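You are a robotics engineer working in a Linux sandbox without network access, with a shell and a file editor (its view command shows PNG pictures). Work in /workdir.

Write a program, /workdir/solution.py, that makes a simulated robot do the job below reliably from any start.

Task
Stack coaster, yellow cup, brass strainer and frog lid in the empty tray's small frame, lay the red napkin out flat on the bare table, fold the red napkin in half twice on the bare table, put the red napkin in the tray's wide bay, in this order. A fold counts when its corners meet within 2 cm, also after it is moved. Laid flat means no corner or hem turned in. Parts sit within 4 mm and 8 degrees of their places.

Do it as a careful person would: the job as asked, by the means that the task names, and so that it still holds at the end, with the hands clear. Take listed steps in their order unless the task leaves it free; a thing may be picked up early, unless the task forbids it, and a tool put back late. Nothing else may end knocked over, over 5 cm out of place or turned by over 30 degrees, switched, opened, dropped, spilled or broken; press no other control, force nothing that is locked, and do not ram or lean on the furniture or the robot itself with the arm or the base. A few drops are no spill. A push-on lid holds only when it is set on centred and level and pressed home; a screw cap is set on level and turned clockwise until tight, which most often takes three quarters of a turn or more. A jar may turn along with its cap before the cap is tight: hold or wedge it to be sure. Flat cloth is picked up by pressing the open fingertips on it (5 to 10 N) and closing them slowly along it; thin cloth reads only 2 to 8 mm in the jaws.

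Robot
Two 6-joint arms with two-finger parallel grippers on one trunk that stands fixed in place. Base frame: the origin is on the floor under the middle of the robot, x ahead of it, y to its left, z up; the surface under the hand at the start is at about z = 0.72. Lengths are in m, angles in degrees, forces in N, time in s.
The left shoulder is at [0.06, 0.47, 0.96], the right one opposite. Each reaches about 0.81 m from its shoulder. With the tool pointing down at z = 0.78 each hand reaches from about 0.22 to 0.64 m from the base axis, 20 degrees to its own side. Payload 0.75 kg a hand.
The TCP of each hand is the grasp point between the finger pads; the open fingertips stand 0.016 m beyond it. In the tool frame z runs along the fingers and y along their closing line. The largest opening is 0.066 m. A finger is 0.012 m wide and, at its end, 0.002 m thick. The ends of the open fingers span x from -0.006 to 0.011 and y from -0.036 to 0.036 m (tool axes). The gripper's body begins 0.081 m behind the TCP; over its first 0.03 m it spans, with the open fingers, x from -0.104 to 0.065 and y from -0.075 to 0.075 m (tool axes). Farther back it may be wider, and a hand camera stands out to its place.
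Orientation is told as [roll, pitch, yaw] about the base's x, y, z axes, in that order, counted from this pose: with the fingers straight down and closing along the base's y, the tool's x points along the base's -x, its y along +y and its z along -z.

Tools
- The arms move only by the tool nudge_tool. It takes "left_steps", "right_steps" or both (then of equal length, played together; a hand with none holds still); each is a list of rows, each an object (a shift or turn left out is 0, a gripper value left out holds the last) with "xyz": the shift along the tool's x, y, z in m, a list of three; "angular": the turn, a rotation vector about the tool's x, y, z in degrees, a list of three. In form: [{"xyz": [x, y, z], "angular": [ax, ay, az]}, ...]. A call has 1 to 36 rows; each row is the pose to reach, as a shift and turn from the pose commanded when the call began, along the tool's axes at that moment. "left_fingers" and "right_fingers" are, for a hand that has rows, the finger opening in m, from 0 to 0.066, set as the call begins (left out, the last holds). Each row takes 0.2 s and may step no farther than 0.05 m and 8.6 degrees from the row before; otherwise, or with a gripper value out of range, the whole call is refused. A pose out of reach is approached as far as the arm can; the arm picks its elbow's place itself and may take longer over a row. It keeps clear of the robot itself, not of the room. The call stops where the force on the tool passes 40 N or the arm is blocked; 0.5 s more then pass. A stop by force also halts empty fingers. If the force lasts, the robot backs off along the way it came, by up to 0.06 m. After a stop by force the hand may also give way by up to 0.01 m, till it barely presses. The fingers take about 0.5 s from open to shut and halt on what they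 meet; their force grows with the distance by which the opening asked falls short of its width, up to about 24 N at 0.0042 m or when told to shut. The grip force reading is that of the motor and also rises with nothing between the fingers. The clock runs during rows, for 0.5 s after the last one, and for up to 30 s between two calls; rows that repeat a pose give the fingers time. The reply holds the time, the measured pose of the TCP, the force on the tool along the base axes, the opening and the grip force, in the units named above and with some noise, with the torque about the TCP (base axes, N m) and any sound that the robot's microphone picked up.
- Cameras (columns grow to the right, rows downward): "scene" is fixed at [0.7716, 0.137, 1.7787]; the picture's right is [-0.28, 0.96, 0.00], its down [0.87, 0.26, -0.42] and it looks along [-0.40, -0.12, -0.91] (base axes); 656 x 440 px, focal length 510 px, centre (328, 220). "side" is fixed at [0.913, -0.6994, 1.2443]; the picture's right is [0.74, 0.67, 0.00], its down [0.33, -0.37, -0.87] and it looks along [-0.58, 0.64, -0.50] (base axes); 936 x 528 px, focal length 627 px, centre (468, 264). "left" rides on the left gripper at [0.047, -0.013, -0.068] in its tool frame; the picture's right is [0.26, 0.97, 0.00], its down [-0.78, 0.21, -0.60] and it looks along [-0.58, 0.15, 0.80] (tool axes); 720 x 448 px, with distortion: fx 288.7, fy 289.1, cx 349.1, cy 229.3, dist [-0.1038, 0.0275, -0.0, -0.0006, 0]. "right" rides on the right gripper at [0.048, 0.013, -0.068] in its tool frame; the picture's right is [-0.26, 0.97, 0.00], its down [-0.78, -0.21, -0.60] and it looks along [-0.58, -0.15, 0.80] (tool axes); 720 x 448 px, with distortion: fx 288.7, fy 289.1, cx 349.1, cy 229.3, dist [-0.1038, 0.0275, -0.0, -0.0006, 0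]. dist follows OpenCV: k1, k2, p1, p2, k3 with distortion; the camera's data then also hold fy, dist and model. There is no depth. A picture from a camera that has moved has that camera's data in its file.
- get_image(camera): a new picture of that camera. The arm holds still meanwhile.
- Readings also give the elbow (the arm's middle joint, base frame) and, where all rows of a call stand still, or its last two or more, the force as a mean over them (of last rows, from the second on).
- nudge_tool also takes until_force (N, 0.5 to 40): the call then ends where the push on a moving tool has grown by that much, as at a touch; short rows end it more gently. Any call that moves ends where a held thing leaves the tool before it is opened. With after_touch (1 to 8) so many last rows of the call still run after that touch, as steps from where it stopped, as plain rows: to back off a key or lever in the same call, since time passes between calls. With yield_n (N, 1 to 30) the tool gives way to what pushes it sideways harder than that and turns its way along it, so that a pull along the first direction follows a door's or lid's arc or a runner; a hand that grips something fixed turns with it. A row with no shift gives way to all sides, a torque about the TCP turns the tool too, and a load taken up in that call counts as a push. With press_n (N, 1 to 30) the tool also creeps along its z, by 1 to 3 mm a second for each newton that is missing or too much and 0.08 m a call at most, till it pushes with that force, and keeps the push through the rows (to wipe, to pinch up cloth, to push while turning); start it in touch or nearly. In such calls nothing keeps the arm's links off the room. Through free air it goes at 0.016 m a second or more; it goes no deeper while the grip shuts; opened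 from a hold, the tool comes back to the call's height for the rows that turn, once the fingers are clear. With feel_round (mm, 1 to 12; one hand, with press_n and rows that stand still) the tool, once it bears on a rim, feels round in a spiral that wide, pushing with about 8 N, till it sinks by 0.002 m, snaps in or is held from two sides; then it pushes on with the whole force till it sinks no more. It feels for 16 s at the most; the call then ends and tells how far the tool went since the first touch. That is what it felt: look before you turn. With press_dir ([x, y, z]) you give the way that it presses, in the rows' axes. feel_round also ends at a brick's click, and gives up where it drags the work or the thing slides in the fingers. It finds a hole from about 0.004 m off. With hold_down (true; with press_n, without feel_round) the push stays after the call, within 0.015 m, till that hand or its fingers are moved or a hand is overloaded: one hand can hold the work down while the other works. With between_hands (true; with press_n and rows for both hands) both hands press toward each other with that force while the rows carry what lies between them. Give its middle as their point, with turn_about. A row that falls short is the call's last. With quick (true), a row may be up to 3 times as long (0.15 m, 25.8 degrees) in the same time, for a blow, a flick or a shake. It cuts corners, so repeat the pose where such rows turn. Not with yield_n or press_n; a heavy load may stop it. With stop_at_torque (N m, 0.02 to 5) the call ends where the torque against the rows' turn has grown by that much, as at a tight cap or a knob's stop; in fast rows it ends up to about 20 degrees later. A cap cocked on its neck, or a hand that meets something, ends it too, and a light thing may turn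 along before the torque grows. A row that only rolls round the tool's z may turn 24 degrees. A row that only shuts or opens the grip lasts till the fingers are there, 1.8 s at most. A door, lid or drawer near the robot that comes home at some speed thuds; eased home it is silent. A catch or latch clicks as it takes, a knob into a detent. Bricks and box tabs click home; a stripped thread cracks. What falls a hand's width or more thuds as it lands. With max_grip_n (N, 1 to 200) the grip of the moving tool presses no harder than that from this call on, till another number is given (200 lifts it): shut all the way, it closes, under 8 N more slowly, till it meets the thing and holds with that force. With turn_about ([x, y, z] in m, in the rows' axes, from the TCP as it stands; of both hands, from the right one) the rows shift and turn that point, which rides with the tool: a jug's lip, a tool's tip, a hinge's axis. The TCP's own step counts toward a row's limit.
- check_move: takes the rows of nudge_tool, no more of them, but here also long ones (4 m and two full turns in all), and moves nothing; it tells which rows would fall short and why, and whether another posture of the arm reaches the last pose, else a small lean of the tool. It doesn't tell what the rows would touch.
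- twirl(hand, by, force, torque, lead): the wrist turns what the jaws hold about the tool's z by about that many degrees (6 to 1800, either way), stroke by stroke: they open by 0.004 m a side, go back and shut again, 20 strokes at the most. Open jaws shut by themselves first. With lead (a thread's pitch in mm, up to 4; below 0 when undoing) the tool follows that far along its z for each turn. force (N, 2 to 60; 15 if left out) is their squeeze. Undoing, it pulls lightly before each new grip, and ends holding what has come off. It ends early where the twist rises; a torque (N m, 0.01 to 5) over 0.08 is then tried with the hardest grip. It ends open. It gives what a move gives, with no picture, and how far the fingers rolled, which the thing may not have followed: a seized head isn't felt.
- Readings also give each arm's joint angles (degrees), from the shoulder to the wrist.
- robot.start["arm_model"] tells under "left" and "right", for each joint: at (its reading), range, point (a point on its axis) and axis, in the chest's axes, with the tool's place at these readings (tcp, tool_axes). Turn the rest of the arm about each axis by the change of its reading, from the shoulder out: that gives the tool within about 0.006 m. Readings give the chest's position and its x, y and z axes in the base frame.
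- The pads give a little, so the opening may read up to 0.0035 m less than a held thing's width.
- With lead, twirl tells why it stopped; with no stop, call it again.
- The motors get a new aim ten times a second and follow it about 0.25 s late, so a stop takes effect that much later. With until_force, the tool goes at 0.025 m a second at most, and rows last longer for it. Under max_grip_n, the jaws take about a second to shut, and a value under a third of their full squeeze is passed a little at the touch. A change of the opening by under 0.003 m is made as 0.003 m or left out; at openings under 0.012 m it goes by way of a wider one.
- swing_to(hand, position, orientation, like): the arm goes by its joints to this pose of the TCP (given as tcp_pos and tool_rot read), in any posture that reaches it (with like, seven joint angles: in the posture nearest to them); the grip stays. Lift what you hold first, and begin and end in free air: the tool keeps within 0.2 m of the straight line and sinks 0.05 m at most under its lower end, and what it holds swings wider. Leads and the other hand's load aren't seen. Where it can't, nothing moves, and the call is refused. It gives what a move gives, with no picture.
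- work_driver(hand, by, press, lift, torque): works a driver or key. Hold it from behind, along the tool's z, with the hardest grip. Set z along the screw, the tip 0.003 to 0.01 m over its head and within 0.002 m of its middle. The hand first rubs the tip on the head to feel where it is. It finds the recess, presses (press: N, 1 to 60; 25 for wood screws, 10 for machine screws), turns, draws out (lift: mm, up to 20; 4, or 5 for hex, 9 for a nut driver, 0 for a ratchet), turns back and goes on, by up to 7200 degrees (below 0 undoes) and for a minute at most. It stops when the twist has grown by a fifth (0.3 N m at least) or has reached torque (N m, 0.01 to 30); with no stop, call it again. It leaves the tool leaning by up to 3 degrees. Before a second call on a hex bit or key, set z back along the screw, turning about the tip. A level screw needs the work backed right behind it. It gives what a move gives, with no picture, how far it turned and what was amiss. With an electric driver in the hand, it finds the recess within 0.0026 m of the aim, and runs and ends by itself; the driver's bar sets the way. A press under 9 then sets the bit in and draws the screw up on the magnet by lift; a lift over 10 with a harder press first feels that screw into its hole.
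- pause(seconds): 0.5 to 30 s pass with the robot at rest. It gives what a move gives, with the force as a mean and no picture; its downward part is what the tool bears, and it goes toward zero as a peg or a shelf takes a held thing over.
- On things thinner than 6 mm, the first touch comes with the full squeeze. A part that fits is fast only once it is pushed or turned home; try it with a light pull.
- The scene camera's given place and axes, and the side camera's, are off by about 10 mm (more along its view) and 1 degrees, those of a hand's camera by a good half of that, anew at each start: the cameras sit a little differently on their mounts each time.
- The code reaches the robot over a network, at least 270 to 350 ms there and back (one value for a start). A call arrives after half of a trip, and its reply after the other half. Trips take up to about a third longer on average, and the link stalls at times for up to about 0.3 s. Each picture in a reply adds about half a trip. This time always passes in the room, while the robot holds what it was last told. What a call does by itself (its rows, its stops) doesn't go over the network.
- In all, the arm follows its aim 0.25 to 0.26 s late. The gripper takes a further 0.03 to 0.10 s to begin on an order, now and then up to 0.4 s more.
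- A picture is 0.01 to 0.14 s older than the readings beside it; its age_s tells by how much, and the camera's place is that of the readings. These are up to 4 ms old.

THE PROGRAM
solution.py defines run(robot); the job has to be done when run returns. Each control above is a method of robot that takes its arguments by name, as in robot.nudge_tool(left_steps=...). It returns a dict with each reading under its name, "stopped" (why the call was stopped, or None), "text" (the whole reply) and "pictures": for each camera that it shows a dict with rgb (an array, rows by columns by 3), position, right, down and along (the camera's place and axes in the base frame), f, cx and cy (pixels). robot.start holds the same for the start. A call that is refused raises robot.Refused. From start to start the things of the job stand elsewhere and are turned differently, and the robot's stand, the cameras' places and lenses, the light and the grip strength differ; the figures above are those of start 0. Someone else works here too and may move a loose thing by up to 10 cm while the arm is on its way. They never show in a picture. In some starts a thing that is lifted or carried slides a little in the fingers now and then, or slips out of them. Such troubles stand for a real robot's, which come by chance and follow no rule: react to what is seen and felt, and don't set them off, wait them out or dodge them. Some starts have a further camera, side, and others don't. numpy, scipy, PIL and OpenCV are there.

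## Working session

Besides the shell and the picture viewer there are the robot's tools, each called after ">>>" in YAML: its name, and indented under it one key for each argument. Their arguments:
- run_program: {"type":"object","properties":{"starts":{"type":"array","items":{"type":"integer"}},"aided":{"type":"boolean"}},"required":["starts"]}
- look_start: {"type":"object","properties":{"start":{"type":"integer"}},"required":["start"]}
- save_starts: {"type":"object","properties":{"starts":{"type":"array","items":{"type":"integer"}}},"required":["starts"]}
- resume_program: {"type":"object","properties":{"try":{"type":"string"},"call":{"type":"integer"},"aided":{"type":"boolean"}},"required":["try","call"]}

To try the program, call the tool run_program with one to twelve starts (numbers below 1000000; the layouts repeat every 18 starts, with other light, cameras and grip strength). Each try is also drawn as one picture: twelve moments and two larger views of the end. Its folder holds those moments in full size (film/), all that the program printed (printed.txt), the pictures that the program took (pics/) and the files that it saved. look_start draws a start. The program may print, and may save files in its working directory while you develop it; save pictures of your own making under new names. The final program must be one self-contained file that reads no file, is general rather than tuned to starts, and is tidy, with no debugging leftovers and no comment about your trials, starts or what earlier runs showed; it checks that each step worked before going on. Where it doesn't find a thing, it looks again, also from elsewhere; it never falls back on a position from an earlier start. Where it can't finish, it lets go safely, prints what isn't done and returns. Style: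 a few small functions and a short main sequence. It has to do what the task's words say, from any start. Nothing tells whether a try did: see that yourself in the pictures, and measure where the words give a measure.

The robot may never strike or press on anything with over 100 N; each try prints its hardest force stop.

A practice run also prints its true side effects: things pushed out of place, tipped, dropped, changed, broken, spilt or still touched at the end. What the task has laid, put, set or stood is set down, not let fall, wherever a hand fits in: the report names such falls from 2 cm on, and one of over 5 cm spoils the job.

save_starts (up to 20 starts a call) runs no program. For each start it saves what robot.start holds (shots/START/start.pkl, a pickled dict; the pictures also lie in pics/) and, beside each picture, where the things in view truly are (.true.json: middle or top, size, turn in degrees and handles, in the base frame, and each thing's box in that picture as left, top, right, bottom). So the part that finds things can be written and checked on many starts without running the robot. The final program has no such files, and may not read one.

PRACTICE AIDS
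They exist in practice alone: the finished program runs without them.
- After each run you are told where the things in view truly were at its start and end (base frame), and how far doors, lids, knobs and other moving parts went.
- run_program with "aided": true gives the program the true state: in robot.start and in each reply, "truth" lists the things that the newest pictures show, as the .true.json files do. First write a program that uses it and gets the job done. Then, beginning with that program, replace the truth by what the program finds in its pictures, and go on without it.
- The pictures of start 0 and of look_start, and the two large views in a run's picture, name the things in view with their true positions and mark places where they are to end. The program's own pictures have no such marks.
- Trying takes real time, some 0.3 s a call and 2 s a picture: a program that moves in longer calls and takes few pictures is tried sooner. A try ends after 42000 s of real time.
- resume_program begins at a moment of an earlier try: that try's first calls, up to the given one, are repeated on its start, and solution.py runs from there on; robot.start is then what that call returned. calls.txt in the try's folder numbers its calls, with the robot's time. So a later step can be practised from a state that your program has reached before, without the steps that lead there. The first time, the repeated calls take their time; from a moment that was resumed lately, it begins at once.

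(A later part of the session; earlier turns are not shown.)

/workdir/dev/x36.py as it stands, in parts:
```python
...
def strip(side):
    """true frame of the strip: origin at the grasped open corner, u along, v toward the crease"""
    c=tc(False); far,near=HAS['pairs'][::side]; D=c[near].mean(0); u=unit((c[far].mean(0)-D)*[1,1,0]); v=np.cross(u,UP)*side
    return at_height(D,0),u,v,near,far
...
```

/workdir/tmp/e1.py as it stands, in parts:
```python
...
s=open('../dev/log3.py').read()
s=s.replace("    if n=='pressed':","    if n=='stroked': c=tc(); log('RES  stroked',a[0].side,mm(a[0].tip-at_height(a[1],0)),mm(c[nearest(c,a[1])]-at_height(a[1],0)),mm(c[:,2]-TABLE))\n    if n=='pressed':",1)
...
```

View /workdir/tmp/v.png

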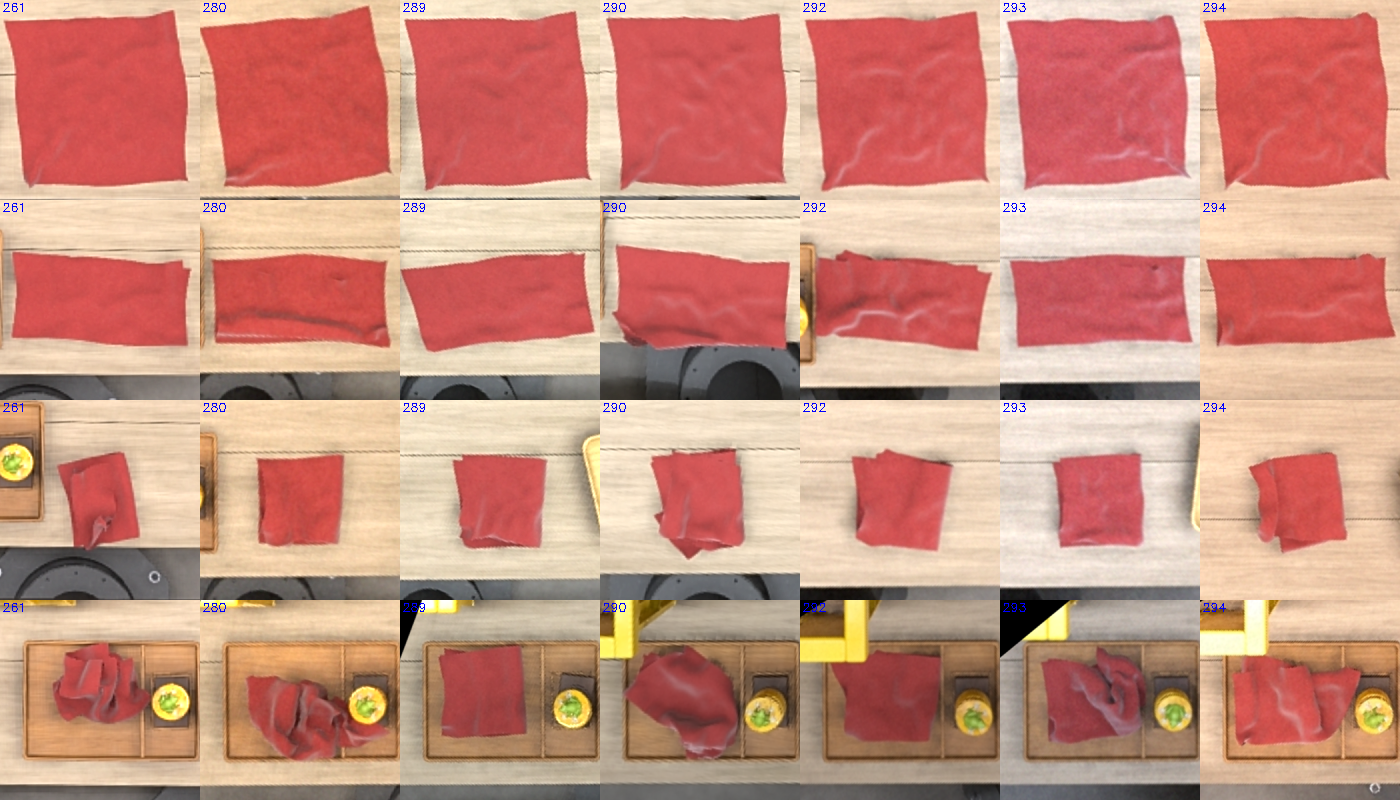

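```bash
cd /workdir; cat > tmp/st9.py <<'EOF'
import re,glob,sys
rows=[]
for d in sorted(glob.glob('runs/2*')):
    n=int(d[5:8])
    if n<int(sys.argv[1]): continue
    L=[l[3:].strip().replace(', ',',') for l in open(d+'/dev.txt') if l.startswith('RES')]
    k=0; st=[]
    for l in L:
        w=l.split()
        if w[0]=='before': st=[]; ea=None
        if w[0]=='grips': le=re.findall(r'\[\s*(-?\d+)\s+(-?\d+)\]',l)[0]
        if w[0]=='st': st.append(eval(w[1]))
        if w[0]=='eased': ea=eval(w[1])
        if w[0]=='tilts': t=eval(w[1]),eval(w[2])
        if w[0]=='pinch':
            k+=1; W=eval(w[1]); mv=eval(w[5])
            if k==1 and ea:
                for i in (0,1): rows.append((i,W[i]>0,t[i][1],d[5:8],d[14:],int(d[14:])%18,le[i],t[i],[s[i] for s in st],ea[i],mv[2*i:2*i+2]))
for r in sorted(rows): print('LR'[r[0]],'ok' if r[1] else '--',*[str(x).replace(' ','') for x in r[3:]])
EOF
python3 tmp/st9.py 224
```

```text
L -- 225 279 9 5 [0.5,-0.2,-0.2,-0.1] [[0,0],[-1,1],[-1,2]] [0,0,1] [-6,-5]
L -- 224 279 9 -5 [1.4,-0.1,-0.1,-0.2] [[0,1],[0,2],[1,2]] [0,0,2] [1,-6]
L -- 225 280 10 5 [0.6,-0.1,-0.0,-0.0] [[1,-1],[1,-2],[1,-3]] [1,1,2] [-10,-4]
L -- 225 292 4 5 [-0.0,-0.1,0.2,0.2] [[-1,1],[-2,2],[-3,3]] [0,-2,1] [-6,-4]
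L -- 225 296 8 10 [-0.0,-0.1,-0.1,-0.3] [[2,0],[2,1],[3,1]] [1,1,3] [0,0]
L -- 224 282 12 5 [0.2,0.1,0.1,-0.1] [[-2,2],[-2,2],[-2,1]] [-1,0,2] [-5,-7]
L -- 224 280 10 0 [0.4,0.4,0.4,0.6] [[-2,-1],[-2,-1],[-3,-1]] [0,0,4] [-1,-9]
L ok 225 261 9 -10 [1.8,-0.3,-0.4,-0.2] [[1,0],[2,0],[2,1]] [1,1,2] [21,-6]
L ok 225 291 3 -10 [-0.2,-0.3,-0.1,-0.2] [[1,-1],[1,-1],[1,0]] [2,1,5] [16,-10]
L ok 224 278 8 10 [0.1,-0.2,-0.0,-0.1] [[1,0],[1,0],[1,1]] [2,0,3] [15,-9]
L ok 224 276 6 15 [0.4,-0.1,-0.0,0.0] [[-2,0],[-2,1],[-2,1]] [-1,-1,3] [11,-13]
L ok 224 285 15 -5 [0.4,-0.1,-0.1,-0.2] [[-2,2],[-2,2],[-2,2]] [-1,-1,1] [7,-16]
L ok 224 288 0 5 [0.1,-0.1,-0.2,-0.4] [[0,0],[0,0],[0,0]] [0,-2,1] [11,-11]
L ok 225 248 14 15 [0.4,-0.1,-0.0,-0.0] [[1,-1],[1,-1],[1,-1]] [-1,0,3] [9,-10]
L ok 224 281 11 -15 [0.4,0.0,-0.1,-0.2] [[0,1],[0,0],[0,-1]] [2,3,2] [17,-8]
L ok 225 289 1 -15 [0.2,-0.0,-0.1,0.1] [[0,-1],[0,-1],[0,-1]] [1,0,2] [49,-10]
L ok 225 293 5 15 [0.2,-0.0,0.1,-0.0] [[2,0],[2,1],[2,1]] [0,0,1] [13,-12]
L ok 224 287 17 15 [-0.2,0.1,0.2,0.3] [[-1,-1],[-1,0],[-1,1]] [-1,-2,3] [13,-12]
L ok 224 283 13 10 [0.2,0.2,0.3,0.2] [[-2,1],[-3,1],[-3,1]] [0,1,4] [19,-8]
L ok 224 286 16 15 [1.0,0.2,0.2,0.2] [[-2,0],[-3,-1],[-3,-1]] [0,-1,2] [13,-14]
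L ok 225 290 2 15 [0.7,0.2,0.3,0.2] [[0,1],[0,2],[-1,1]] [-1,0,1] [29,-28]
L ok 225 294 6 15 [0.1,0.2,0.3,0.2] [[-1,1],[-1,1],[-1,2]] [-1,0,1] [19,-6]
L ok 224 284 14 15 [0.2,0.4,0.3,0.1] [[1,0],[0,0],[1,0]] [-1,0,2] [13,-13]
L ok 225 287 17 15 [-0.2,0.4,0.4,0.5] [[1,-1],[1,0],[1,0]] [0,0,1] [13,-12]
R -- 225 289 1 20 [-0.1,0.0,0.1,0.2] [[2,0],[2,-1],[2,-1]] [1,0,3] [-4,-5]
R -- 225 290 2 15 [-0.7,0.3,0.5,-0.2] [[0,0],[0,-1],[0,-4]] [-1,-3,3] [-6,-7]
R ok 224 286 16 15 [-0.3,-0.3,-0.3,-0.4] [[-1,-1],[-1,-1],[-2,-2]] [0,1,1] [15,-12]
R ok 224 280 10 15 [-0.0,-0.1,-0.3,-0.2] [[0,-2],[-1,-3],[-1,-3]] [-1,0,2] [17,-9]
R ok 224 285 15 15 [-0.4,-0.1,-0.1,0.0] [[-1,0],[-2,-2],[-3,-2]] [0,-1,2] [18,-6]
R ok 224 288 0 15 [-0.6,-0.1,-0.0,0.3] [[0,-2],[0,-2],[-1,-2]] [-1,2,1] [13,-12]
R ok 225 279 9 15 [-0.1,-0.1,-0.1,0.0] [[0,-1],[0,-1],[0,-1]] [0,2,1] [14,-13]
R ok 225 294 6 15 [-0.8,-0.1,-0.1,-0.1] [[-1,-1],[-1,-1],[-1,-1]] [1,0,2] [14,-11]
R ok 225 296 8 15 [-0.4,-0.1,-0.3,-0.2] [[1,1],[1,0],[1,0]] [-2,-1,1] [19,-10]
R ok 224 279 9 15 [-0.3,0.0,-0.1,0.1] [[1,-2],[0,-2],[0,-2]] [1,0,3] [17,-10]
R ok 224 282 12 35 [-0.5,-0.0,0.0,-0.0] [[4,0],[3,-2],[3,-3]] [1,3,2] [11,-7]
R ok 225 287 17 15 [-0.3,0.0,0.0,-0.2] [[0,-1],[-1,-2],[-1,-2]] [0,-1,1] [16,-9]
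R ok 224 276 6 15 [-0.5,0.1,0.0,0.1] [[-2,-1],[-2,-2],[-3,-1]] [-1,-2,4] [17,-7]
R ok 224 281 11 20 [-1.2,0.1,-0.2,-0.1] [[1,-1],[-1,-4],[-2,-4]] [0,1,1] [15,-7]
R ok 224 287 17 15 [-0.4,0.1,-0.0,0.1] [[0,-1],[0,-1],[-1,-1]] [0,1,1] [11,-12]
R ok 225 280 10 15 [0.2,0.1,-0.0,-0.0] [[1,1],[0,-1],[0,-1]] [-1,2,1] [16,-11]
R ok 224 278 8 15 [0.1,0.2,-0.2,-0.4] [[1,1],[0,-2],[-1,-3]] [-2,1,1] [15,-12]
R ok 225 248 14 15 [-0.1,0.2,0.2,0.3] [[2,1],[2,0],[2,-1]] [0,0,1] [17,-9]
R ok 225 292 4 15 [-0.6,0.2,-0.2,-0.2] [[-2,1],[-3,-2],[-3,-2]] [-1,3,1] [13,-26]
R ok 224 283 13 15 [-1.1,0.3,0.3,0.4] [[2,-1],[1,-3],[1,-4]] [0,1,1] [13,-7]
R ok 225 293 5 15 [-0.8,0.3,-0.0,-0.3] [[-1,1],[-1,0],[-2,-2]] [-1,0,2] [15,-7]
R ok 224 284 14 15 [-0.5,0.4,-0.0,-0.0] [[2,1],[1,0],[1,0]] [0,1,2] [-2,-10]
R ok 225 291 3 15 [-0.8,0.4,0.2,0.0] [[3,1],[2,-1],[1,-2]] [1,1,2] [13,-10]
R ok 225 261 9 15 [0.1,0.5,0.1,-0.1] [[3,3],[3,1],[3,1]] [1,-2,3] [16,-9]
```

```bash
cd /workdir; cat > tmp/st9.py <<'EOF'
import re,glob,sys
rows=[]
for d in sorted(glob.glob('runs/2*')):
    n=int(d[5:8])
    if n<int(sys.argv[1]): continue
    L=[l[3:].strip().replace(', ',',') for l in open(d+'/dev.txt') if l.startswith('RES')]
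    P=eval(L[0][2:]); v=' '.join(f'{k}{str(x).lstrip("0")}' for k,x in P.items() if k not in('lay','pics')) if n<224 else 'cur'
    row=[v,d[5:8],d[14:]]
    for l in L:
        w=l.split()
        if w[0]=='laid': s=eval(w[2]); row+=[s[0],s[2]]
        if w[0]=='grips': le=re.findall(r'\[\s*(-?\d+)\s+(-?\d+)\]',l)[0]
        if w[0]=='pinch': W=eval(w[1]); row+=['|',','.join(le),'w%.0f/%.0f'%(W[0]*10,W[1]*10),w[5]]
        if w[0]=='trial' and min(eval(w[1]))<.0006: row+=['SLIP']
        if w[0]=='F1': a,b=eval(w[4]),eval(w[6]); row+=['=>',*a[:2],*b[:2],'BAD'*(max(a[0]**2+a[1]**2,b[0]**2+b[1]**2)>400)]; rows.append(row)
last=None
for r in sorted(rows,key=lambda r:r[:3]):
    if r[0]!=last: print('--',r[0]); last=r[0]
    print(*r[1:])
EOF
python3 tmp/st9.py 220 | cut -c1-200
```

```text
-- 
221 235 272 275 | -15,20 w62/20 [10,-18,17,-30] SLIP | 10,15 w20/27 [16,-24,16,9] => -4 46 88 64 BAD
221 237 265 268 | -10,15 w52/40 [7,-15,16,-13] => 4 10 3 9 
221 239 269 266 | 15,15 w21/18 [9,-15,13,-12] => 10 6 4 10 
221 240 270 265 | 15,15 w45/40 [12,-13,8,-16] => 8 8 2 12 
221 245 244 271 | -10,20 w19/16 [-5,-12,15,-12] => -2 11 9 15 
-- cur
224 276 267 270 | 15,15 w17/17 [11,-13,17,-7] => 5 11 9 17 
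224 278 266 272 | 10,15 w19/15 [15,-9,15,-12] => 9 6 8 15 
224 279 263 269 | -5,15 w0/16 [1,-6,17,-10] | -5,15 w18/16 [4,-9,14,7] => 7 12 6 11 
224 280 265 271 | 0,15 w0/17 [-1,-9,17,-9] | -5,15 w17/17 [8,-7,14,2] => 5 8 10 10 
224 281 271 269 | -15,20 w18/18 [17,-8,15,-7] => 3 9 9 8 
224 282 264 262 | 5,35 w0/19 [-5,-7,11,-7] | 0,40 w19/19 [13,-8,9,1] => 5 5 5 8 
224 283 272 266 | 10,15 w17/17 [19,-8,13,-7] => 7 11 4 11 
224 284 270 265 | 15,15 w17/14 [13,-13,-2,-10] => 13 14 -5 14 
224 285 265 268 | -5,15 w18/18 [7,-16,18,-6] => 2 9 9 12 
224 286 275 272 | 15,15 w17/17 [13,-14,15,-12] => 4 14 8 16 
224 287 271 258 | 15,15 w18/18 [13,-12,11,-12] => 6 13 -6 24 BAD
224 288 270 272 | 5,15 w19/18 [11,-11,13,-12] => 10 9 6 12 
225 248 264 271 | 15,15 w17/17 [9,-10,17,-9] => 8 8 7 13 
225 261 266 273 | -10,15 w17/17 [21,-6,16,-9] => 11 35 13 14 BAD
225 279 264 272 | 5,15 w0/16 [-6,-5,14,-13] | 0,15 w16/16 [15,-7,13,-4] => 10 6 10 10 
225 280 256 271 | 5,15 w0/17 [-10,-4,16,-11] | 5,15 w17/20 [14,-6,11,-36] => -12 -7 -21 8 BAD
225 287 272 268 | 15,15 w18/18 [13,-12,16,-9] => 7 12 3 7 
225 289 273 269 | -15,20 w15/0 [49,-10,-4,-5] | -15,20 w18/18 [-22,-25,15,-9] => 4 20 2 20 BAD
225 290 272 272 | 15,15 w23/0 [29,-28,-6,-7] | 15,15 w20/0 [28,1,-7,-7] | 15,15 w23/0 [25,4,-10,-6] | 15,15 w26/17 [19,-9,10,-13] => 107 -7 1 -21 BAD
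225 291 271 268 | -10,15 w17/20 [16,-10,13,-10] => 7 12 7 13 
225 292 269 273 | 5,15 w0/16 [-6,-4,13,-26] | 5,15 w16/16 [3,-23,17,18] => 2 44 12 25 BAD
225 293 266 262 | 15,15 w18/16 [13,-12,15,-7] => 3 2 -14 20 BAD
225 294 268 260 | 15,15 w17/17 [19,-6,14,-11] => 15 7 -1 22 BAD
225 296 270 272 | 10,15 w0/22 [0,0,19,-10] | 5,15 w18/18 [14,-10,11,4] => 8 7 6 11 
-- f13 rise fm3
222 258 270 271 | 15,15 w17/19 [11,-15,13,-12] => 6 6 4 13 
223 266 274 271 | 15,15 w22/20 [15,-17,13,-14] => 4 13 4 11 
223 267 264 267 | 0,15 w20/38 [12,-12,11,-10] => 1 6 -9 9 
223 269 269 272 | 15,15 w18/22 [10,-14,12,-15] => -5 13 4 14 
-- f18 rise2.009
222 256 266 260 | 5,15 w0/16 [-11,-8,11,-5] | 5,15 w18/18 [11,-14,19,-1] => 10 11 11 14 
222 260 273 272 | -5,15 w19/0 [15,-11,-5,-6] | -5,15 w15/15 [-2,-10,17,-9] => 6 9 7 10 
222 263 269 271 | -15,20 w15/19 [7,-13,21,-7] => 4 12 8 11 
223 268 270 273 | 10,15 w17/17 [10,-13,14,-10] => 4 6 3 9 
223 270 267 271 | 5,15 w18/16 [13,-10,15,-8] => 10 5 5 10 
223 274 268 273 | 5,15 w0/17 [-8,-7,16,-11] | 5,15 w17/17 [15,-9,12,2] => 14 6 7 8 
-- pulls(1, 0.5, 0.3)
221 238 269 268 | 10,15 w15/34 [12,-13,13,-12] => -5 1 4 10 
221 242 266 271 | 10,15 w54/46 [6,-24,13,-13] => -17 10 15 22 BAD
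221 243 253 269 | -5,15 w67/19 [-7,-13,11,-13] SLIP | 5,15 w29/24 [15,-16,13,-2] => 17 34 45 32 BAD
221 248 268 255 | 15,15 w15/47 [12,-14,15,-14] => 8 13 -15 23 BAD
-- w1.036 grips(0.88, 0.7, 0.45) pulls(0.7, 0.3, 0) fm3
222 252 267 273 | 5,15 w17/17 [10,-9,12,-12] => 9 6 4 6 
222 255 273 272 | -10,15 w14/20 [13,-12,14,-12] => 9 9 6 14 
222 262 270 259 | 10,15 w18/0 [15,-13,-9,-6] | 5,15 w22/21 [20,-12,9,-7] => 35 -5 7 -8 BAD
223 271 274 263 | 10,15 w19/19 [10,-17,3,-16] => -3 -20 -11 -11 BAD
223 272 273 264 | 15,15 w16/16 [26,-15,11,-12] => 4 17 8 19 BAD
223 273 271 272 | -15,20 w16/21 [12,-13,13,-12] => 7 8 6 8 
-- w1.04 rise2.009 fm3
222 253 269 276 | -15,20 w19/0 [16,-10,-9,-10] | -15,20 w16/0 [-1,-8,-4,-8] | -15,20 w16/16 [-10,-8,12,-10] => 5 11 7 9 
222 261 269 263 | 0,15 w17/20 [13,-8,15,-13] => 5 5 -4 20 BAD
223 264 271 276 | -5,35 w17/17 [13,-10,15,-16] => 7 6 9 12 
223 265 272 271 | 10,15 w18/0 [13,-14,1,-5] | 10,15 w20/17 [2,-29,10,-7] => 4 9 4 12 
223 275 269 264 | 15,15 w12/16 [21,0,8,-13] => 38 10 6 3 BAD
```

```bash
cd /workdir; cat tmp/crop.py; for s in 296 293 279; do grep -n -E "RES (end| crease| pinched| taken| eased)|pic \{'camera': '(left|right)" runs/225_start$s/dev.txt | awk '/RES end -1/{c++} c==1' | cut -c1-120; done
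```

```text
import sys,re,glob
from PIL import Image,ImageDraw
import numpy as np
# crop.py 'RUN_START ...' 'event:occ:cam:off ...' cols x0,y0,x1,y1
cols=int(sys.argv[3]); box=eval(sys.argv[4]); w=1500//cols; h=w*(box[3]-box[1])//(box[2]-box[0]); I=[]
for r in sys.argv[1].split():
    d='runs/'+r.replace('_','_start'); L=open(d+'/dev.txt').read().split('\n')
    A=[l.split()[0][1:] for l in L if re.match(r'#\d+ pic',l)]; F=sorted([f for f in glob.glob(d+'/pics/*.png') if '/000_' not in f],key=lambda f:int(f.split('/')[-1].split('_')[0]))[-len(A):]
    for spec in sys.argv[2].split():
        ev,occ,cam,off=spec.split(':'); E=[i for i,l in enumerate(L) if re.match('RES +'+ev+r'\b',l)]; C=[(i,l.split()[0][1:]) for i,l in enumerate(L) if re.match(r'#\d+ pic.*'+cam,l)]
        try: k=sum(i<E[int(occ)] for i,_ in C)-1+int(off); m=Image.open(F[A.index(C[k][1])]).convert('RGB').crop(box).resize((w,h),Image.LANCZOS)
        except IndexError: m=Image.new('RGB',(w,h))
        m=Image.fromarray(((np.asarray(m)/255.)**.75*255).astype('uint8')); ImageDraw.Draw(m).text((3,3),r+' '+spec,fill=(0,255,0)); I.append(m)
W=Image.new('RGB',(w*cols,h*-(-len(I)//cols)))
for i,m in enumerate(I): W.paste(m,(i%cols*w,i//cols*h))
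W.save('tmp/v.png')
822:RES end -1 [483, 25] -89 [[14, 10, 0], [6, 4, 1], [-3, -1, 1], [4, -5, 6]]
829:#361 pic {'camera': 'right'}
830:RES  crease [-3, 140]
848:RES  eased [[0, 0, 2]] [0.0086]
849:#372 pic {'camera': 'right'}
852:RES  pinched 0.0022 hd-269 t22>71 [39, 126, 5] moved [[0, 0, 0], [0, 0, 0], [1, 0, 0], [1, 0, 0]] [(134, -5.7), (137
856:#376 pic {'camera': 'left'}
883:#387 pic {'camera': 'right'}
884:RES  taken True [0.0076, 0.0022] [[-23, 7, -17], [-27, 10, -23], [-62, 19, 8], [-65, 4, 15]] [57, 30, 102, 56]
842:RES end -1 [445, 42] -85 [[-5, -2, 1], [-5, -3, 4], [6, 6, 4], [7, -8, 6]]
849:#372 pic {'camera': 'right'}
850:RES  crease [-6, 134]
866:RES  eased [[-3, 4, 1]] [0.0083]
867:#382 pic {'camera': 'right'}
870:RES  pinched 0.0018 hd-265 t21>78 [37, 126, 5] moved [[0, -1, 0], [-1, 0, 0], [-3, 3, -1], [-13, 18, 2]] [(125, -6.2
872:#386 pic {'camera': 'right'}
873:RES  taken False [0.066, 0.0018] [[3, 11, 79], [3, 10, 76], [14, 3, 82], [16, 9, 73]] False
917:RES end -1 [422, -69] -82 [[4, 2, 1], [-3, -7, 3], [16, -14, 1], [13, -20, 5]]
924:#403 pic {'camera': 'right'}
925:RES  crease [0, 135]
939:RES  eased [[-1, -2, 1]] [0.0092]
940:#412 pic {'camera': 'right'}
943:RES  pinched 0.0025 hd-262 t13>62 [37, 118, 9] moved [[-1, 1, 0], [-1, 2, -1], [0, 3, 0], [-5, 12, 2]] [(127, -6.2),
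947:#416 pic {'camera': 'left'}
974:#427 pic {'camera': 'right'}
975:RES  taken True [0.0027, 0.0022] [[-34, -2, -11], [-36, -5, -22], [-47, -1, 8], [-45, -9, -15]] [61, 31, 95, 56]
```

```bash
cd /workdir; python3 tmp/crop.py '225_296 225_293 225_279 225_248' 'crease:1:right:0 pinched:1:right:0 sight:1:left:0 taken:1:right:0' 4 '(60,0,660,448)'
```

```text
(no output)
```

View /workdir/tmp/v.png

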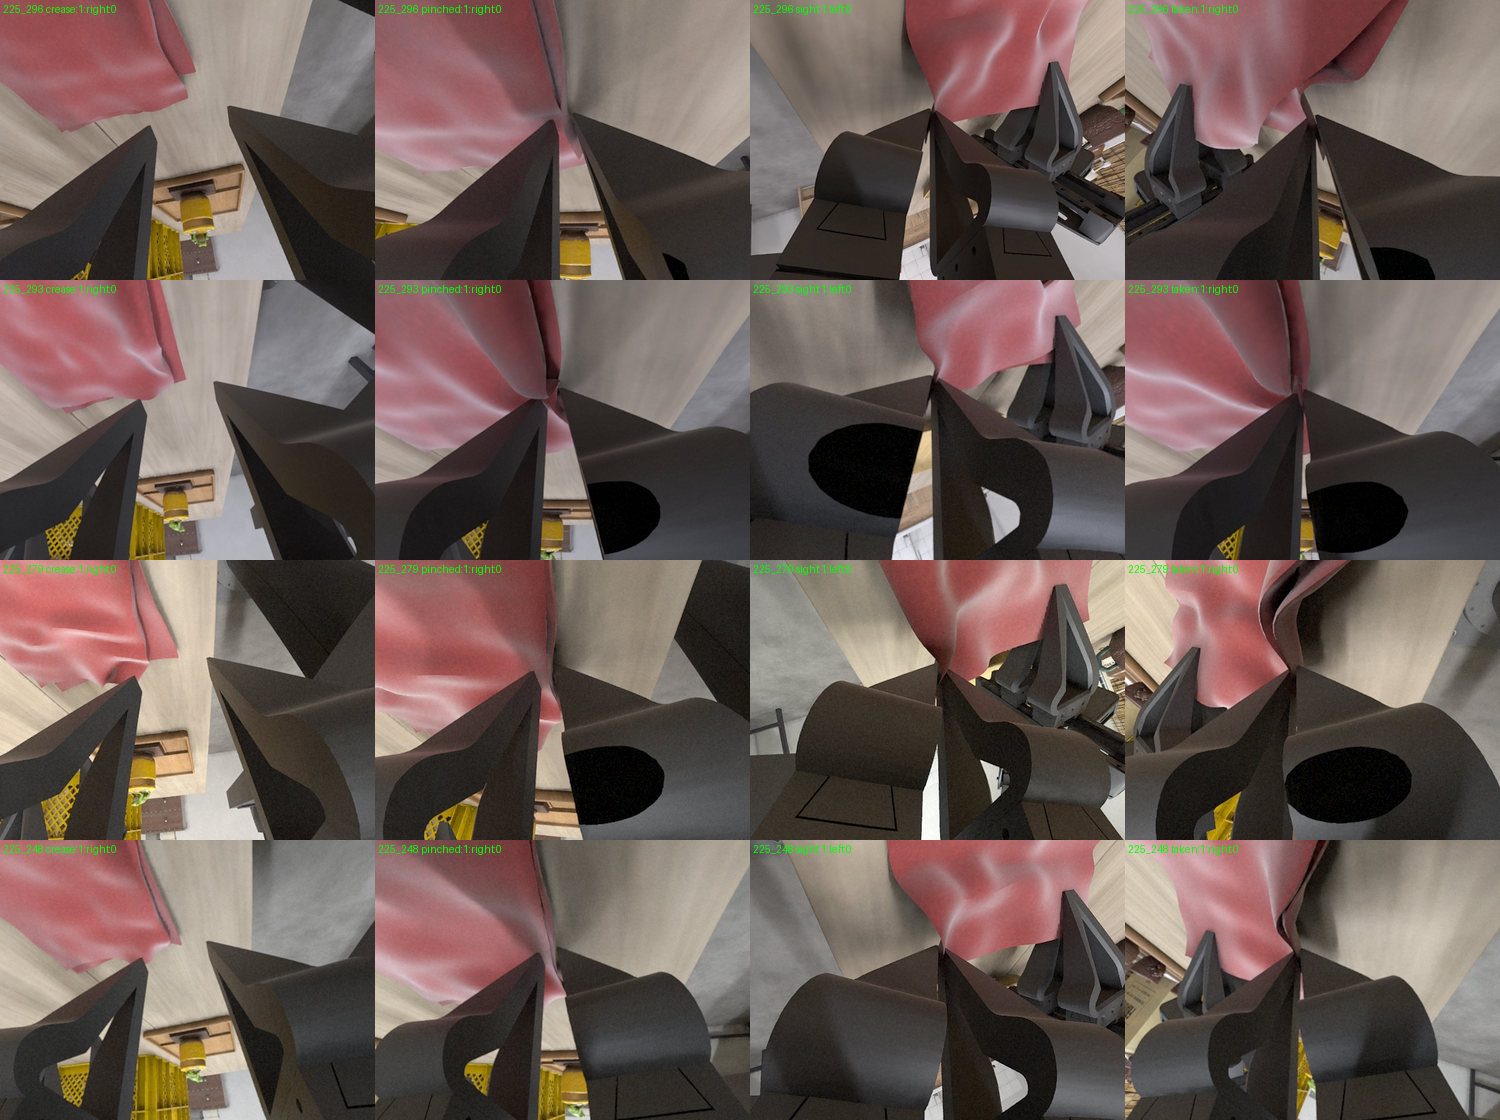

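```bash
cd /workdir; for s in 225_start296 224_start276 224_start287 225_start291 225_start279 225_start248; do echo $s; grep -E "RES (end| crease| pinched| taken| slide| sight)" runs/$s/dev.txt | awk '/RES end -1/{c++} c>=1' | sed 's/, /,/g; s/^RES *//' | cut -c1-140; done
```

```text
225_start296
end -1 [483,25] -89 [[14,10,0],[6,4,1],[-3,-1,1],[4,-5,6]]
crease [-3,140]
pinched 0.0022 hd-269 t22>71 [39,126,5] moved [[0,0,0],[0,0,0],[1,0,0],[1,0,0]] [(134,-5.7),(137,-5.7),(129,-7.4),(127,-7.9)]
sight ([-5,-6],[[20,17,0],[12,11,1],[4,4,1],[11,2,6]])
slide hd25 t65>-120 [74,71,-5] [-13,111,19] [[19,21,0],[12,15,1],[3,8,1],[10,5,6]]
slide hd25 t65>-120 [75,69,5] [48,108,6] [[19,21,0],[12,15,1],[3,11,1],[11,5,5]]
slide hd26 t65>-120 [75,69,1] [47,111,25] [[17,23,1],[12,16,1],[4,13,1],[16,3,10]]
slide hd1 t53>-96 [74,45,-13] [51,30,14] [[38,4,22],[32,-1,24],[53,-33,1],[66,-34,7]]
taken True [0.0076,0.0022] [[-23,7,-17],[-27,10,-23],[-62,19,8],[-65,4,15]] [57,30,102,56]
224_start276
end -1 [450,26] -81 [[3,3,2],[-5,-2,7],[64,8,27],[70,2,17]]
crease [0,138]
pinched 0.0017 hd-262 t22>71 [43,118,10] moved [[2,-8,0],[3,-8,0],[3,-5,-1],[3,-4,0]] [(137,-6.2),(139,-6.2),(129,-8.5),(121,-9.9)]
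sight ([-4,-5],[[11,7,3],[3,2,7]])
slide hd32 t65>-112 [82,60,-14] [-13,100,19] [[10,11,2],[3,5,7],[65,15,24],[75,12,16]]
slide hd32 t64>-113 [81,58,-4] [49,101,6] [[11,12,2],[4,5,6],[62,13,22],[75,11,16]]
slide hd33 t65>-112 [83,58,-8] [48,102,25] [[11,12,8],[8,0,11],[67,15,18],[77,17,11]]
slide hd9 t53>-88 [86,34,-24] [51,29,14] [[34,-10,21],[29,-16,31],[95,8,20],[99,9,8]]
taken True [0.0031,0.0017] [[-37,11,-22],[-42,4,-32],[-24,-23,32],[-24,-14,42]] [57,29,94,56]
224_start287
end -1 [480,52] -93 [[1,6,1],[-9,1,1],[-6,-4,1],[3,-11,2]]
crease [-3,140]
pinched 0.0018 hd87 t23>63 [32,118,10] moved [[3,-7,-1],[3,-8,0],[3,-8,0],[3,-7,0]] [(135,-6.3),(137,-6.2),(131,-7.4),(121,-9.2)]
sight ([-10,-15],[[14,15,0],[2,10,1],[6,5,1],[17,-2,1]])
slide hd44 t58>-95 [91,51,-17] [-15,117,17] [[13,16,0],[2,10,1],[7,4,1],[17,-2,1]]
slide hd44 t58>-95 [92,46,-10] [47,115,7] [[13,17,0],[2,10,1],[6,5,1],[17,-1,1]]
slide hd43 t57>-95 [94,46,-13] [48,117,26] [[11,19,0],[1,13,1],[5,8,1],[16,2,1]]
slide hd-3 t58>-81 [99,38,-45] [51,29,19] [[28,0,27],[21,-3,35],[34,-18,10],[53,-33,6]]
taken True [0.0028,0.0018] [[-32,10,-19],[-35,9,-28],[-44,21,-2],[-42,24,14]] [57,29,104,56]
225_start291
end -1 [498,67] -79 [[-18,18,6],[-18,9,8],[-15,16,8],[-9,-5,20]]
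crease [-25,146]
pinched 0.0017 hd-259 t21>82 [17,137,6] moved [[-1,1,-3],[-1,2,-5],[-29,7,-7],[-23,8,-19]] [(139,-6.2),(140,-6.1),(139,-6.9),(138,-7.3)]
taken False [0.066,0.0017] [[23,25,69],[15,25,69],[27,47,59],[6,36,64]] False
end -1 [489,94] -82 [[9,15,3],[10,6,3],[-15,21,1],[-4,-2,1]]
crease [-2,143]
pinched 0.002 hd-263 t22>78 [36,129,8] moved [[0,1,-1],[-1,2,-1],[-2,-1,0],[-1,4,0]] [(134,-6.3),(134,-6.2),(132,-6.8),(131,-7.2)]
sight ([-22,-6],[[31,21,2],[31,13,2],[5,23,1],[17,5,1]])
slide hd5 t46>-87 [92,34,-40] [-13,116,15] [[28,23,2],[29,14,2],[3,26,1],[16,5,1]]
slide hd30 t55>-103 [82,49,-12] [49,126,6] [[28,24,2],[29,15,2],[3,28,1],[16,6,1]]
slide hd9 t49>-89 [92,36,-35] [47,114,28] [[21,37,3],[21,26,1],[1,29,1],[18,6,1]]
slide hd7 t49>-89 [76,41,-22] [54,31,17] [[46,9,14],[43,6,15],[40,-26,1],[84,-57,1]]
taken True [0.0051,0.002] [[-22,6,-7],[-23,7,-9],[-51,27,-2],[-92,-4,31]] [60,31,105,56]
225_start279
end -1 [422,-69] -82 [[4,2,1],[-3,-7,3],[16,-14,1],[13,-20,5]]
crease [0,135]
pinched 0.0025 hd-262 t13>62 [37,118,9] moved [[-1,1,0],[-1,2,-1],[0,3,0],[-5,12,2]] [(127,-6.2),(128,-6.1),(126,-6.7),(123,-7.3)]
sight ([-12,-2],[[13,12,1],[5,4,2],[25,-3,1],[16,0,7]])
slide hd26 t50>-104 [74,43,10] [-14,102,15] [[13,10,1],[6,2,2],[26,-3,1],[14,-2,6]]
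slide hd29 t52>-105 [67,45,24] [47,103,5] [[12,13,3],[5,5,5],[26,-2,1],[14,-2,7]]
slide hd30 t52>-104 [70,42,20] [50,101,26] [[14,19,4],[9,10,8],[35,-1,1],[14,5,6]]
slide hd8 t46>-90 [52,37,20] [54,31,21] [[51,-3,29],[42,-7,35],[63,-15,12],[50,-16,33]]
taken True [0.0027,0.0022] [[-34,-2,-11],[-36,-5,-22],[-47,-1,8],[-45,-9,-15]] [61,31,95,56]
225_start248
end -1 [456,66] -94 [[1,6,1],[-7,-3,1],[1,2,6],[8,-7,5]]
crease [3,132]
pinched 0.0023 hd86 t22>68 [42,119,7] moved [[0,1,0],[0,0,0],[0,1,0],[-3,5,1]] [(124,-5.8),(124,-5.7),(120,-6.6),(118,-7.1)]
sight ([-11,-1],[[11,10,1],[3,1,2],[10,5,5],[15,1,5]])
slide hd22 t58>-99 [90,52,-33] [-14,97,16] [[10,15,1],[2,6,2],[9,10,5],[14,6,5]]
slide hd23 t59>-99 [93,47,-28] [47,100,6] [[8,14,1],[1,5,2],[8,9,5],[12,5,5]]
slide hd23 t58>-99 [94,47,-30] [50,97,30] [[6,17,1],[-3,7,1],[5,9,4],[8,7,5]]
slide hd-3 t57>-100 [81,50,-31] [52,29,13] [[30,-7,15],[22,-11,26],[29,-6,28],[32,-5,28]]
taken True [0.0025,0.0025] [[-33,15,-24],[-37,3,-37],[-33,-3,-31],[-32,-7,-28]] [57,29,95,56]
```

```bash
cd /workdir; cat src/e_stack.py; grep -v -E "^ +(miss|ease)" runs/225_start289/dev.txt | awk '/RES final/{exit} {print}' | grep -v -E "^#[0-9]+ (t=|pic)" | cut -c1-170 | head -70
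```

```text
# ---------------------------------------------------------------- the stack

# Height of the fingertips over a part's foot when it is held, and of its foot over the table in the stack.
GRIP = {COASTER: .0038, CUP: .031, STRAINER: .0235, LID: .0035}
SEAT = {COASTER: .006, CUP: .020, STRAINER: .048, LID: .0735}
# How much of a part's outline shows clearly when it sits in its place.
CLEARLY = {COASTER: .62, CUP: .6, STRAINER: .55, LID: .5}
NO_WAY = 1e4


def seat(part):
    """The part's pose in the stack."""
    return TRAY.pose @ frame(position=[0, -.094, SEAT[part]])


def grip_pose(part, place, yaw, lean):
    sine = np.sin(np.radians(lean))
    return hand_pose(place + UP * (GRIP[part] + .007 * abs(sine)) + toward(yaw) * .006 * sine, yaw, lean)


def easiest(rig, arm, part, pose, lean, slack=0, stretch=0):
    """The heading at which the arm grips a part in this pose most easily, and what that costs."""
    outward = heading(pose[:3, 3] - arm.shoulder)
    turns = np.arange(-90, 91, 10) if part.round else np.add.outer([0, 180], [-slack, 0, slack]).ravel()
    yaws = outward + wrap(turns + (0 if part.round else heading(pose[:3, 0]) - outward))
    poses = [shifted(grip_pose(part, pose[:3, 3], yaw, lean), UP * rise) for yaw in yaws for rise in (0, .05)]
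    over = rig.room.arm_strain(arm, np.array(poses), OPEN, stretch)[1].reshape(len(yaws), -1).max(1)
    costs = 3000 * np.maximum(over + .012, 0) + np.abs(yaws - outward) / 10 + NO_WAY * (over > .003)
    costs += 0 if part.round else 2 * np.abs(wrap(turns, 180))
    return costs.min(), yaws[costs.argmin()]


def plan_grip(rig, part, start, goal, stretch=0):
    """The cost, arm, lean and headings of the best grip to take a part up and set it down at the goal."""
    plans = []
    for arm in rig.arms:
        for lean in range(-40, 56 if part is CUP else 46, 5):
            cost, taken = easiest(rig, arm, part, start, lean, 9, stretch)
            more, put = easiest(rig, arm, part, goal, lean)
            plans.append((cost + more + abs(lean - 5) + 20 * (arm is rig.right), arm, lean, taken, put))
    return min(plans, key=lambda plan: plan[0])


def find_again(rig, part):
    """Looks for a part that is not where it was, first with the scene camera, then with the hands'."""
    for view in lookouts(rig, look_over(rig)):
        for pose in find_parts(view, [part], DISH.place - [.25, .1, 0], TRAY.place + [.38, .2, 0]).values():
            stacked = norm((pose - seat(part))[:2, 3]) < .03
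            rise = (SEAT[part] if stacked else .007) * (rig.room.top_near(pose[:3, 3], 0) > TABLE)
            if part.seek([view], shifted(pose, UP * rise), part.LYING / 6) > 0.3:
                return
    raise Trouble(f"cannot find the {part.name}")


def still_there(part, view):
    """Refines a part's place in a picture. False if it is not to be seen near where it was."""
    before = part.pose
    return part.seek([view], before, part.LYING / 6) > 0.25 + 12 * norm(part.place - before[:3, 3])


def holds(arm):
    return 0.046 < arm.width < 0.059


def take(rig, arm, part, yaw, lean):
    """Looks at a part on the way down to it, grips and lifts it. False if it had moved or is not held."""
    for rise in (.1, .02 + part.height):
        pose = shifted(grip_pose(part, part.place, yaw, lean), UP * rise)
        rig.travel({arm: pose if rise < .1 else aimed(pose[:3, 3] - UP * rise, yaw, lean, rise)},
                   over=.13 * (rise == .1), grip=OPEN)
        if part.place[2] < TABLE + .04 and not still_there(part, rig.look(arm)):
            return False
    goal = {arm: grip_pose(part, part.place, yaw, lean)}
    if rig.move(lifted(goal, .025), speed=0.07) and rig.lower(goal, within=.002):
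        rig.stay([arm], grip=0, max_grip_n=22)
    across = level([0, 0, 0], heading(arm.pose[:3, 1]) - 90)
    centred = part.place + across[:3, 1] * ((arm.tip - part.place) @ across[:3, 1])
    part.in_hand = np.linalg.inv(arm.pose) @ shifted(across, centred)
    rig.move(lifted(now([arm]), .025), speed=0.06, grip=None if holds(arm) else OPEN)
    return holds(arm)


def in_hand(rig, arm, part):
    """Measures how the part sits in the fingers."""
    part.put(arm.pose @ part.in_hand, part.LOOSE * (1 if part.round else np.array([1, .3, 1, .2, 1, .3])))
    if part.fit([rig.look(arm)], (24, 16, 10, 6, 4, 3)) > 0.25:
        part.in_hand = np.linalg.inv(arm.pose) @ part.pose


def carry(rig, arm, part, end):
    """Takes the held part to just above the hand's end pose, on the lowest way round or over the other things."""
    def route(aside):
        bend = {arm: shifted(arm.halfway(arm.pose, end), np.cross(unit(end[:3, 3] - arm.tip), UP) * aside)}
        way = [now([arm]), *fill([now([arm]), bend, {arm: end}], 0.02, 12)]
        feet = np.array([(station[arm] @ part.in_hand)[:3, 3] for station in way])
        rises = np.array([min(rig.room.top_near(foot, part.half.max() + .03) - TABLE, .085) for foot in feet]) + .018
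        way, strain = rig.ease([lifted(*pair) for pair in zip(way, TABLE + rises - feet[:, 2])], give)
        return rises.sum() + 100 * max(strain, .002) + (feet[1:, 0].min() < rig.room.edge + .05), way

    give = (0.003, 10, 10, 5)
    rig.steer(*min(map(route, (0, .05, -.05, .1, -.1)), key=lambda option: option[0])[1], give=give, speed=0.12)


def set_down(rig, arm, part, goal, yaw):
    """Carries the held part to its goal and sets it down there. False if it is lost on the way."""
    def hand(rise):
        spin = yaw + 90 - heading((goal @ np.linalg.inv(part.in_hand))[:3, 1])
        spin = spin if part.round else 180 * round(spin / 180)
        return {arm: shifted(goal @ level([0, 0, 0], spin) @ np.linalg.inv(part.in_hand), UP * rise)}

    carry(rig, arm, part, hand(0)[arm])
    clear = rig.room.top_near(goal[:3, 3], 0) - goal[2, 3]
    for rise in (.024, .012):
        if not holds(arm):
            rig.stay([arm], grip=OPEN)
            return False
        rig.move(hand(clear + rise), speed=0.06)
        in_hand(rig, arm, part)
    for attempt in range(3):
        rig.lower(end := hand(.002 * (part is LID)), min(clear, .003) + .005, .0008, part.in_hand[:3, 3])
        if norm((arm.pose @ part.in_hand - goal)[:2, 3]) < .0014:
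            break
    part.put(arm.pose @ part.in_hand)
    if arm.tip[2] > end[arm][2, 3] + .0025:
        rig.move(now([arm]))
    rig.stay([arm], grip=arm.width + .008)
    rig.move(lifted(now([arm]), .02), speed=0.04)
    rig.move(lifted(now([arm]), .03), grip=OPEN)
    return True


def drag(rig, part, goal):
    """Draws a flat part over the table with shut fingertips."""
    arm = rig.left
    touch = unit(at_height(arm.shoulder - part.place, -TABLE)) * .01 + UP * part.hull[:, 2].max()
    outward, places = heading(part.place - arm.shoulder), np.linspace(part.place, goal[:3, 3], 5)
    way, strain = min((rig.ease([{arm: hand_pose(place + touch, outward + side, 30)} for place in places], HELD, 0)
                       for side in (0, 45, 90)), key=lambda way: max(way[1], .002))
    if strain > Room.MARGIN:
        raise Trouble(f"cannot reach the {part.name}")
    rig.travel({arm: way[0][arm] @ frame(position=[.01, 0, -.07])}, grip=OPEN)
    if still_there(part, rig.look(arm)):
        rig.move(lifted(way[0], .02), lifted(way[0], .003), grip=0, speed=0.04)
        rig.press(arm, 4, 4)
        rig.move(*[lifted(station, arm.tip[2] - way[0][arm][2, 3]) for station in way[1:]], speed=0.04, **arm.pressing(4))
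        rig.steer(lifted(now([arm]), .04), speed=0.08)


def bring_nearer(rig, part):
    """Moves a part that no hand can take to the stack to a free spot from which one can."""
    options = []
    for way in range(90, 300, 30):
        for distance in np.arange(.025, .23, .025):
            goal = shifted(part.pose, toward(way) * distance)
            if max(rig.room.top_near(point, .012) for point in apply(goal, part.hull[4::9])) == TABLE:
                cost, *plan = plan_grip(rig, part, part.pose, goal, .018) if part.round else [0]
                options.append((cost + plan_grip(rig, part, goal, seat(part))[0] + 200 * distance, goal, plan))
            elif not part.round:
                break
    cost, goal, plan = min(options, key=lambda option: option[0], default=(NO_WAY, None, None))
    if cost >= NO_WAY:
        raise Trouble(f"cannot reach the {part.name}")
    if part.round:
        shift(rig, part, goal, *plan)
    else:
        drag(rig, part, goal)


def shift(rig, part, goal, arm, lean, taken, put):
    park(rig, [other for other in rig.arms if other is not arm])
    return take(rig, arm, part, taken, lean) and set_down(rig, arm, part, goal, put)


def seated(rig, arm, part, attempt):
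    """Measures a part on the stack from two sides, and tells whether it sits in its place."""
    goal, views = seat(part), []
    outward = heading(goal[:3, 3] - arm.shoulder)
    for side in (-45, 35):
        rig.travel({arm: aimed(goal[:3, 3] + UP * part.height, outward + side, 0, .085)}, over=0)
        views.append(rig.look(arm))
    TRAY.put(TRAY.pose, TRAY.LYING / 4)
    TRAY.fit([view.without(part) for view in views])
    shape, sway = BORE if part is STRAINER else part, .12 if part is CUP else .005
    shape.put(seat(part), np.array([.003, .003, .001, sway, sway, .03]))
    clear = shape.fit(views, (8, 5, 4, 3)) > CLEARLY[part] - .05 * min(attempt, 3)
    centred = norm(shape.error[:2]) < .0028 + .0002 * attempt
    good = clear and centred and norm(shape.error[3:5]) < .056 and abs(shape.error[5]) < .02
    if not good:
        shape.seek(views, seat(part), part.LOOSE * [1, 1, .3, 1, 1, 2])
    part.put(shape.pose)
    return good


def stack(rig, part):
    """Puts one part on the stack."""
    mark(rig.room, *PARTS)
    del rig.room.boxes[part.name]
    for attempt in range(8):
        cost, *plan = plan_grip(rig, part, part.pose, seat(part))
        if cost >= NO_WAY:
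            bring_nearer(rig, part)
        if cost >= NO_WAY or not shift(rig, part, seat(part), *plan):
            find_again(rig, part)
        elif seated(rig, plan[0], part, attempt):
            return mark(rig.room, part)
    raise Trouble(f"the {part.name} does not sit in its place")
RES P {'lay': 6, 'pics': 0}
```

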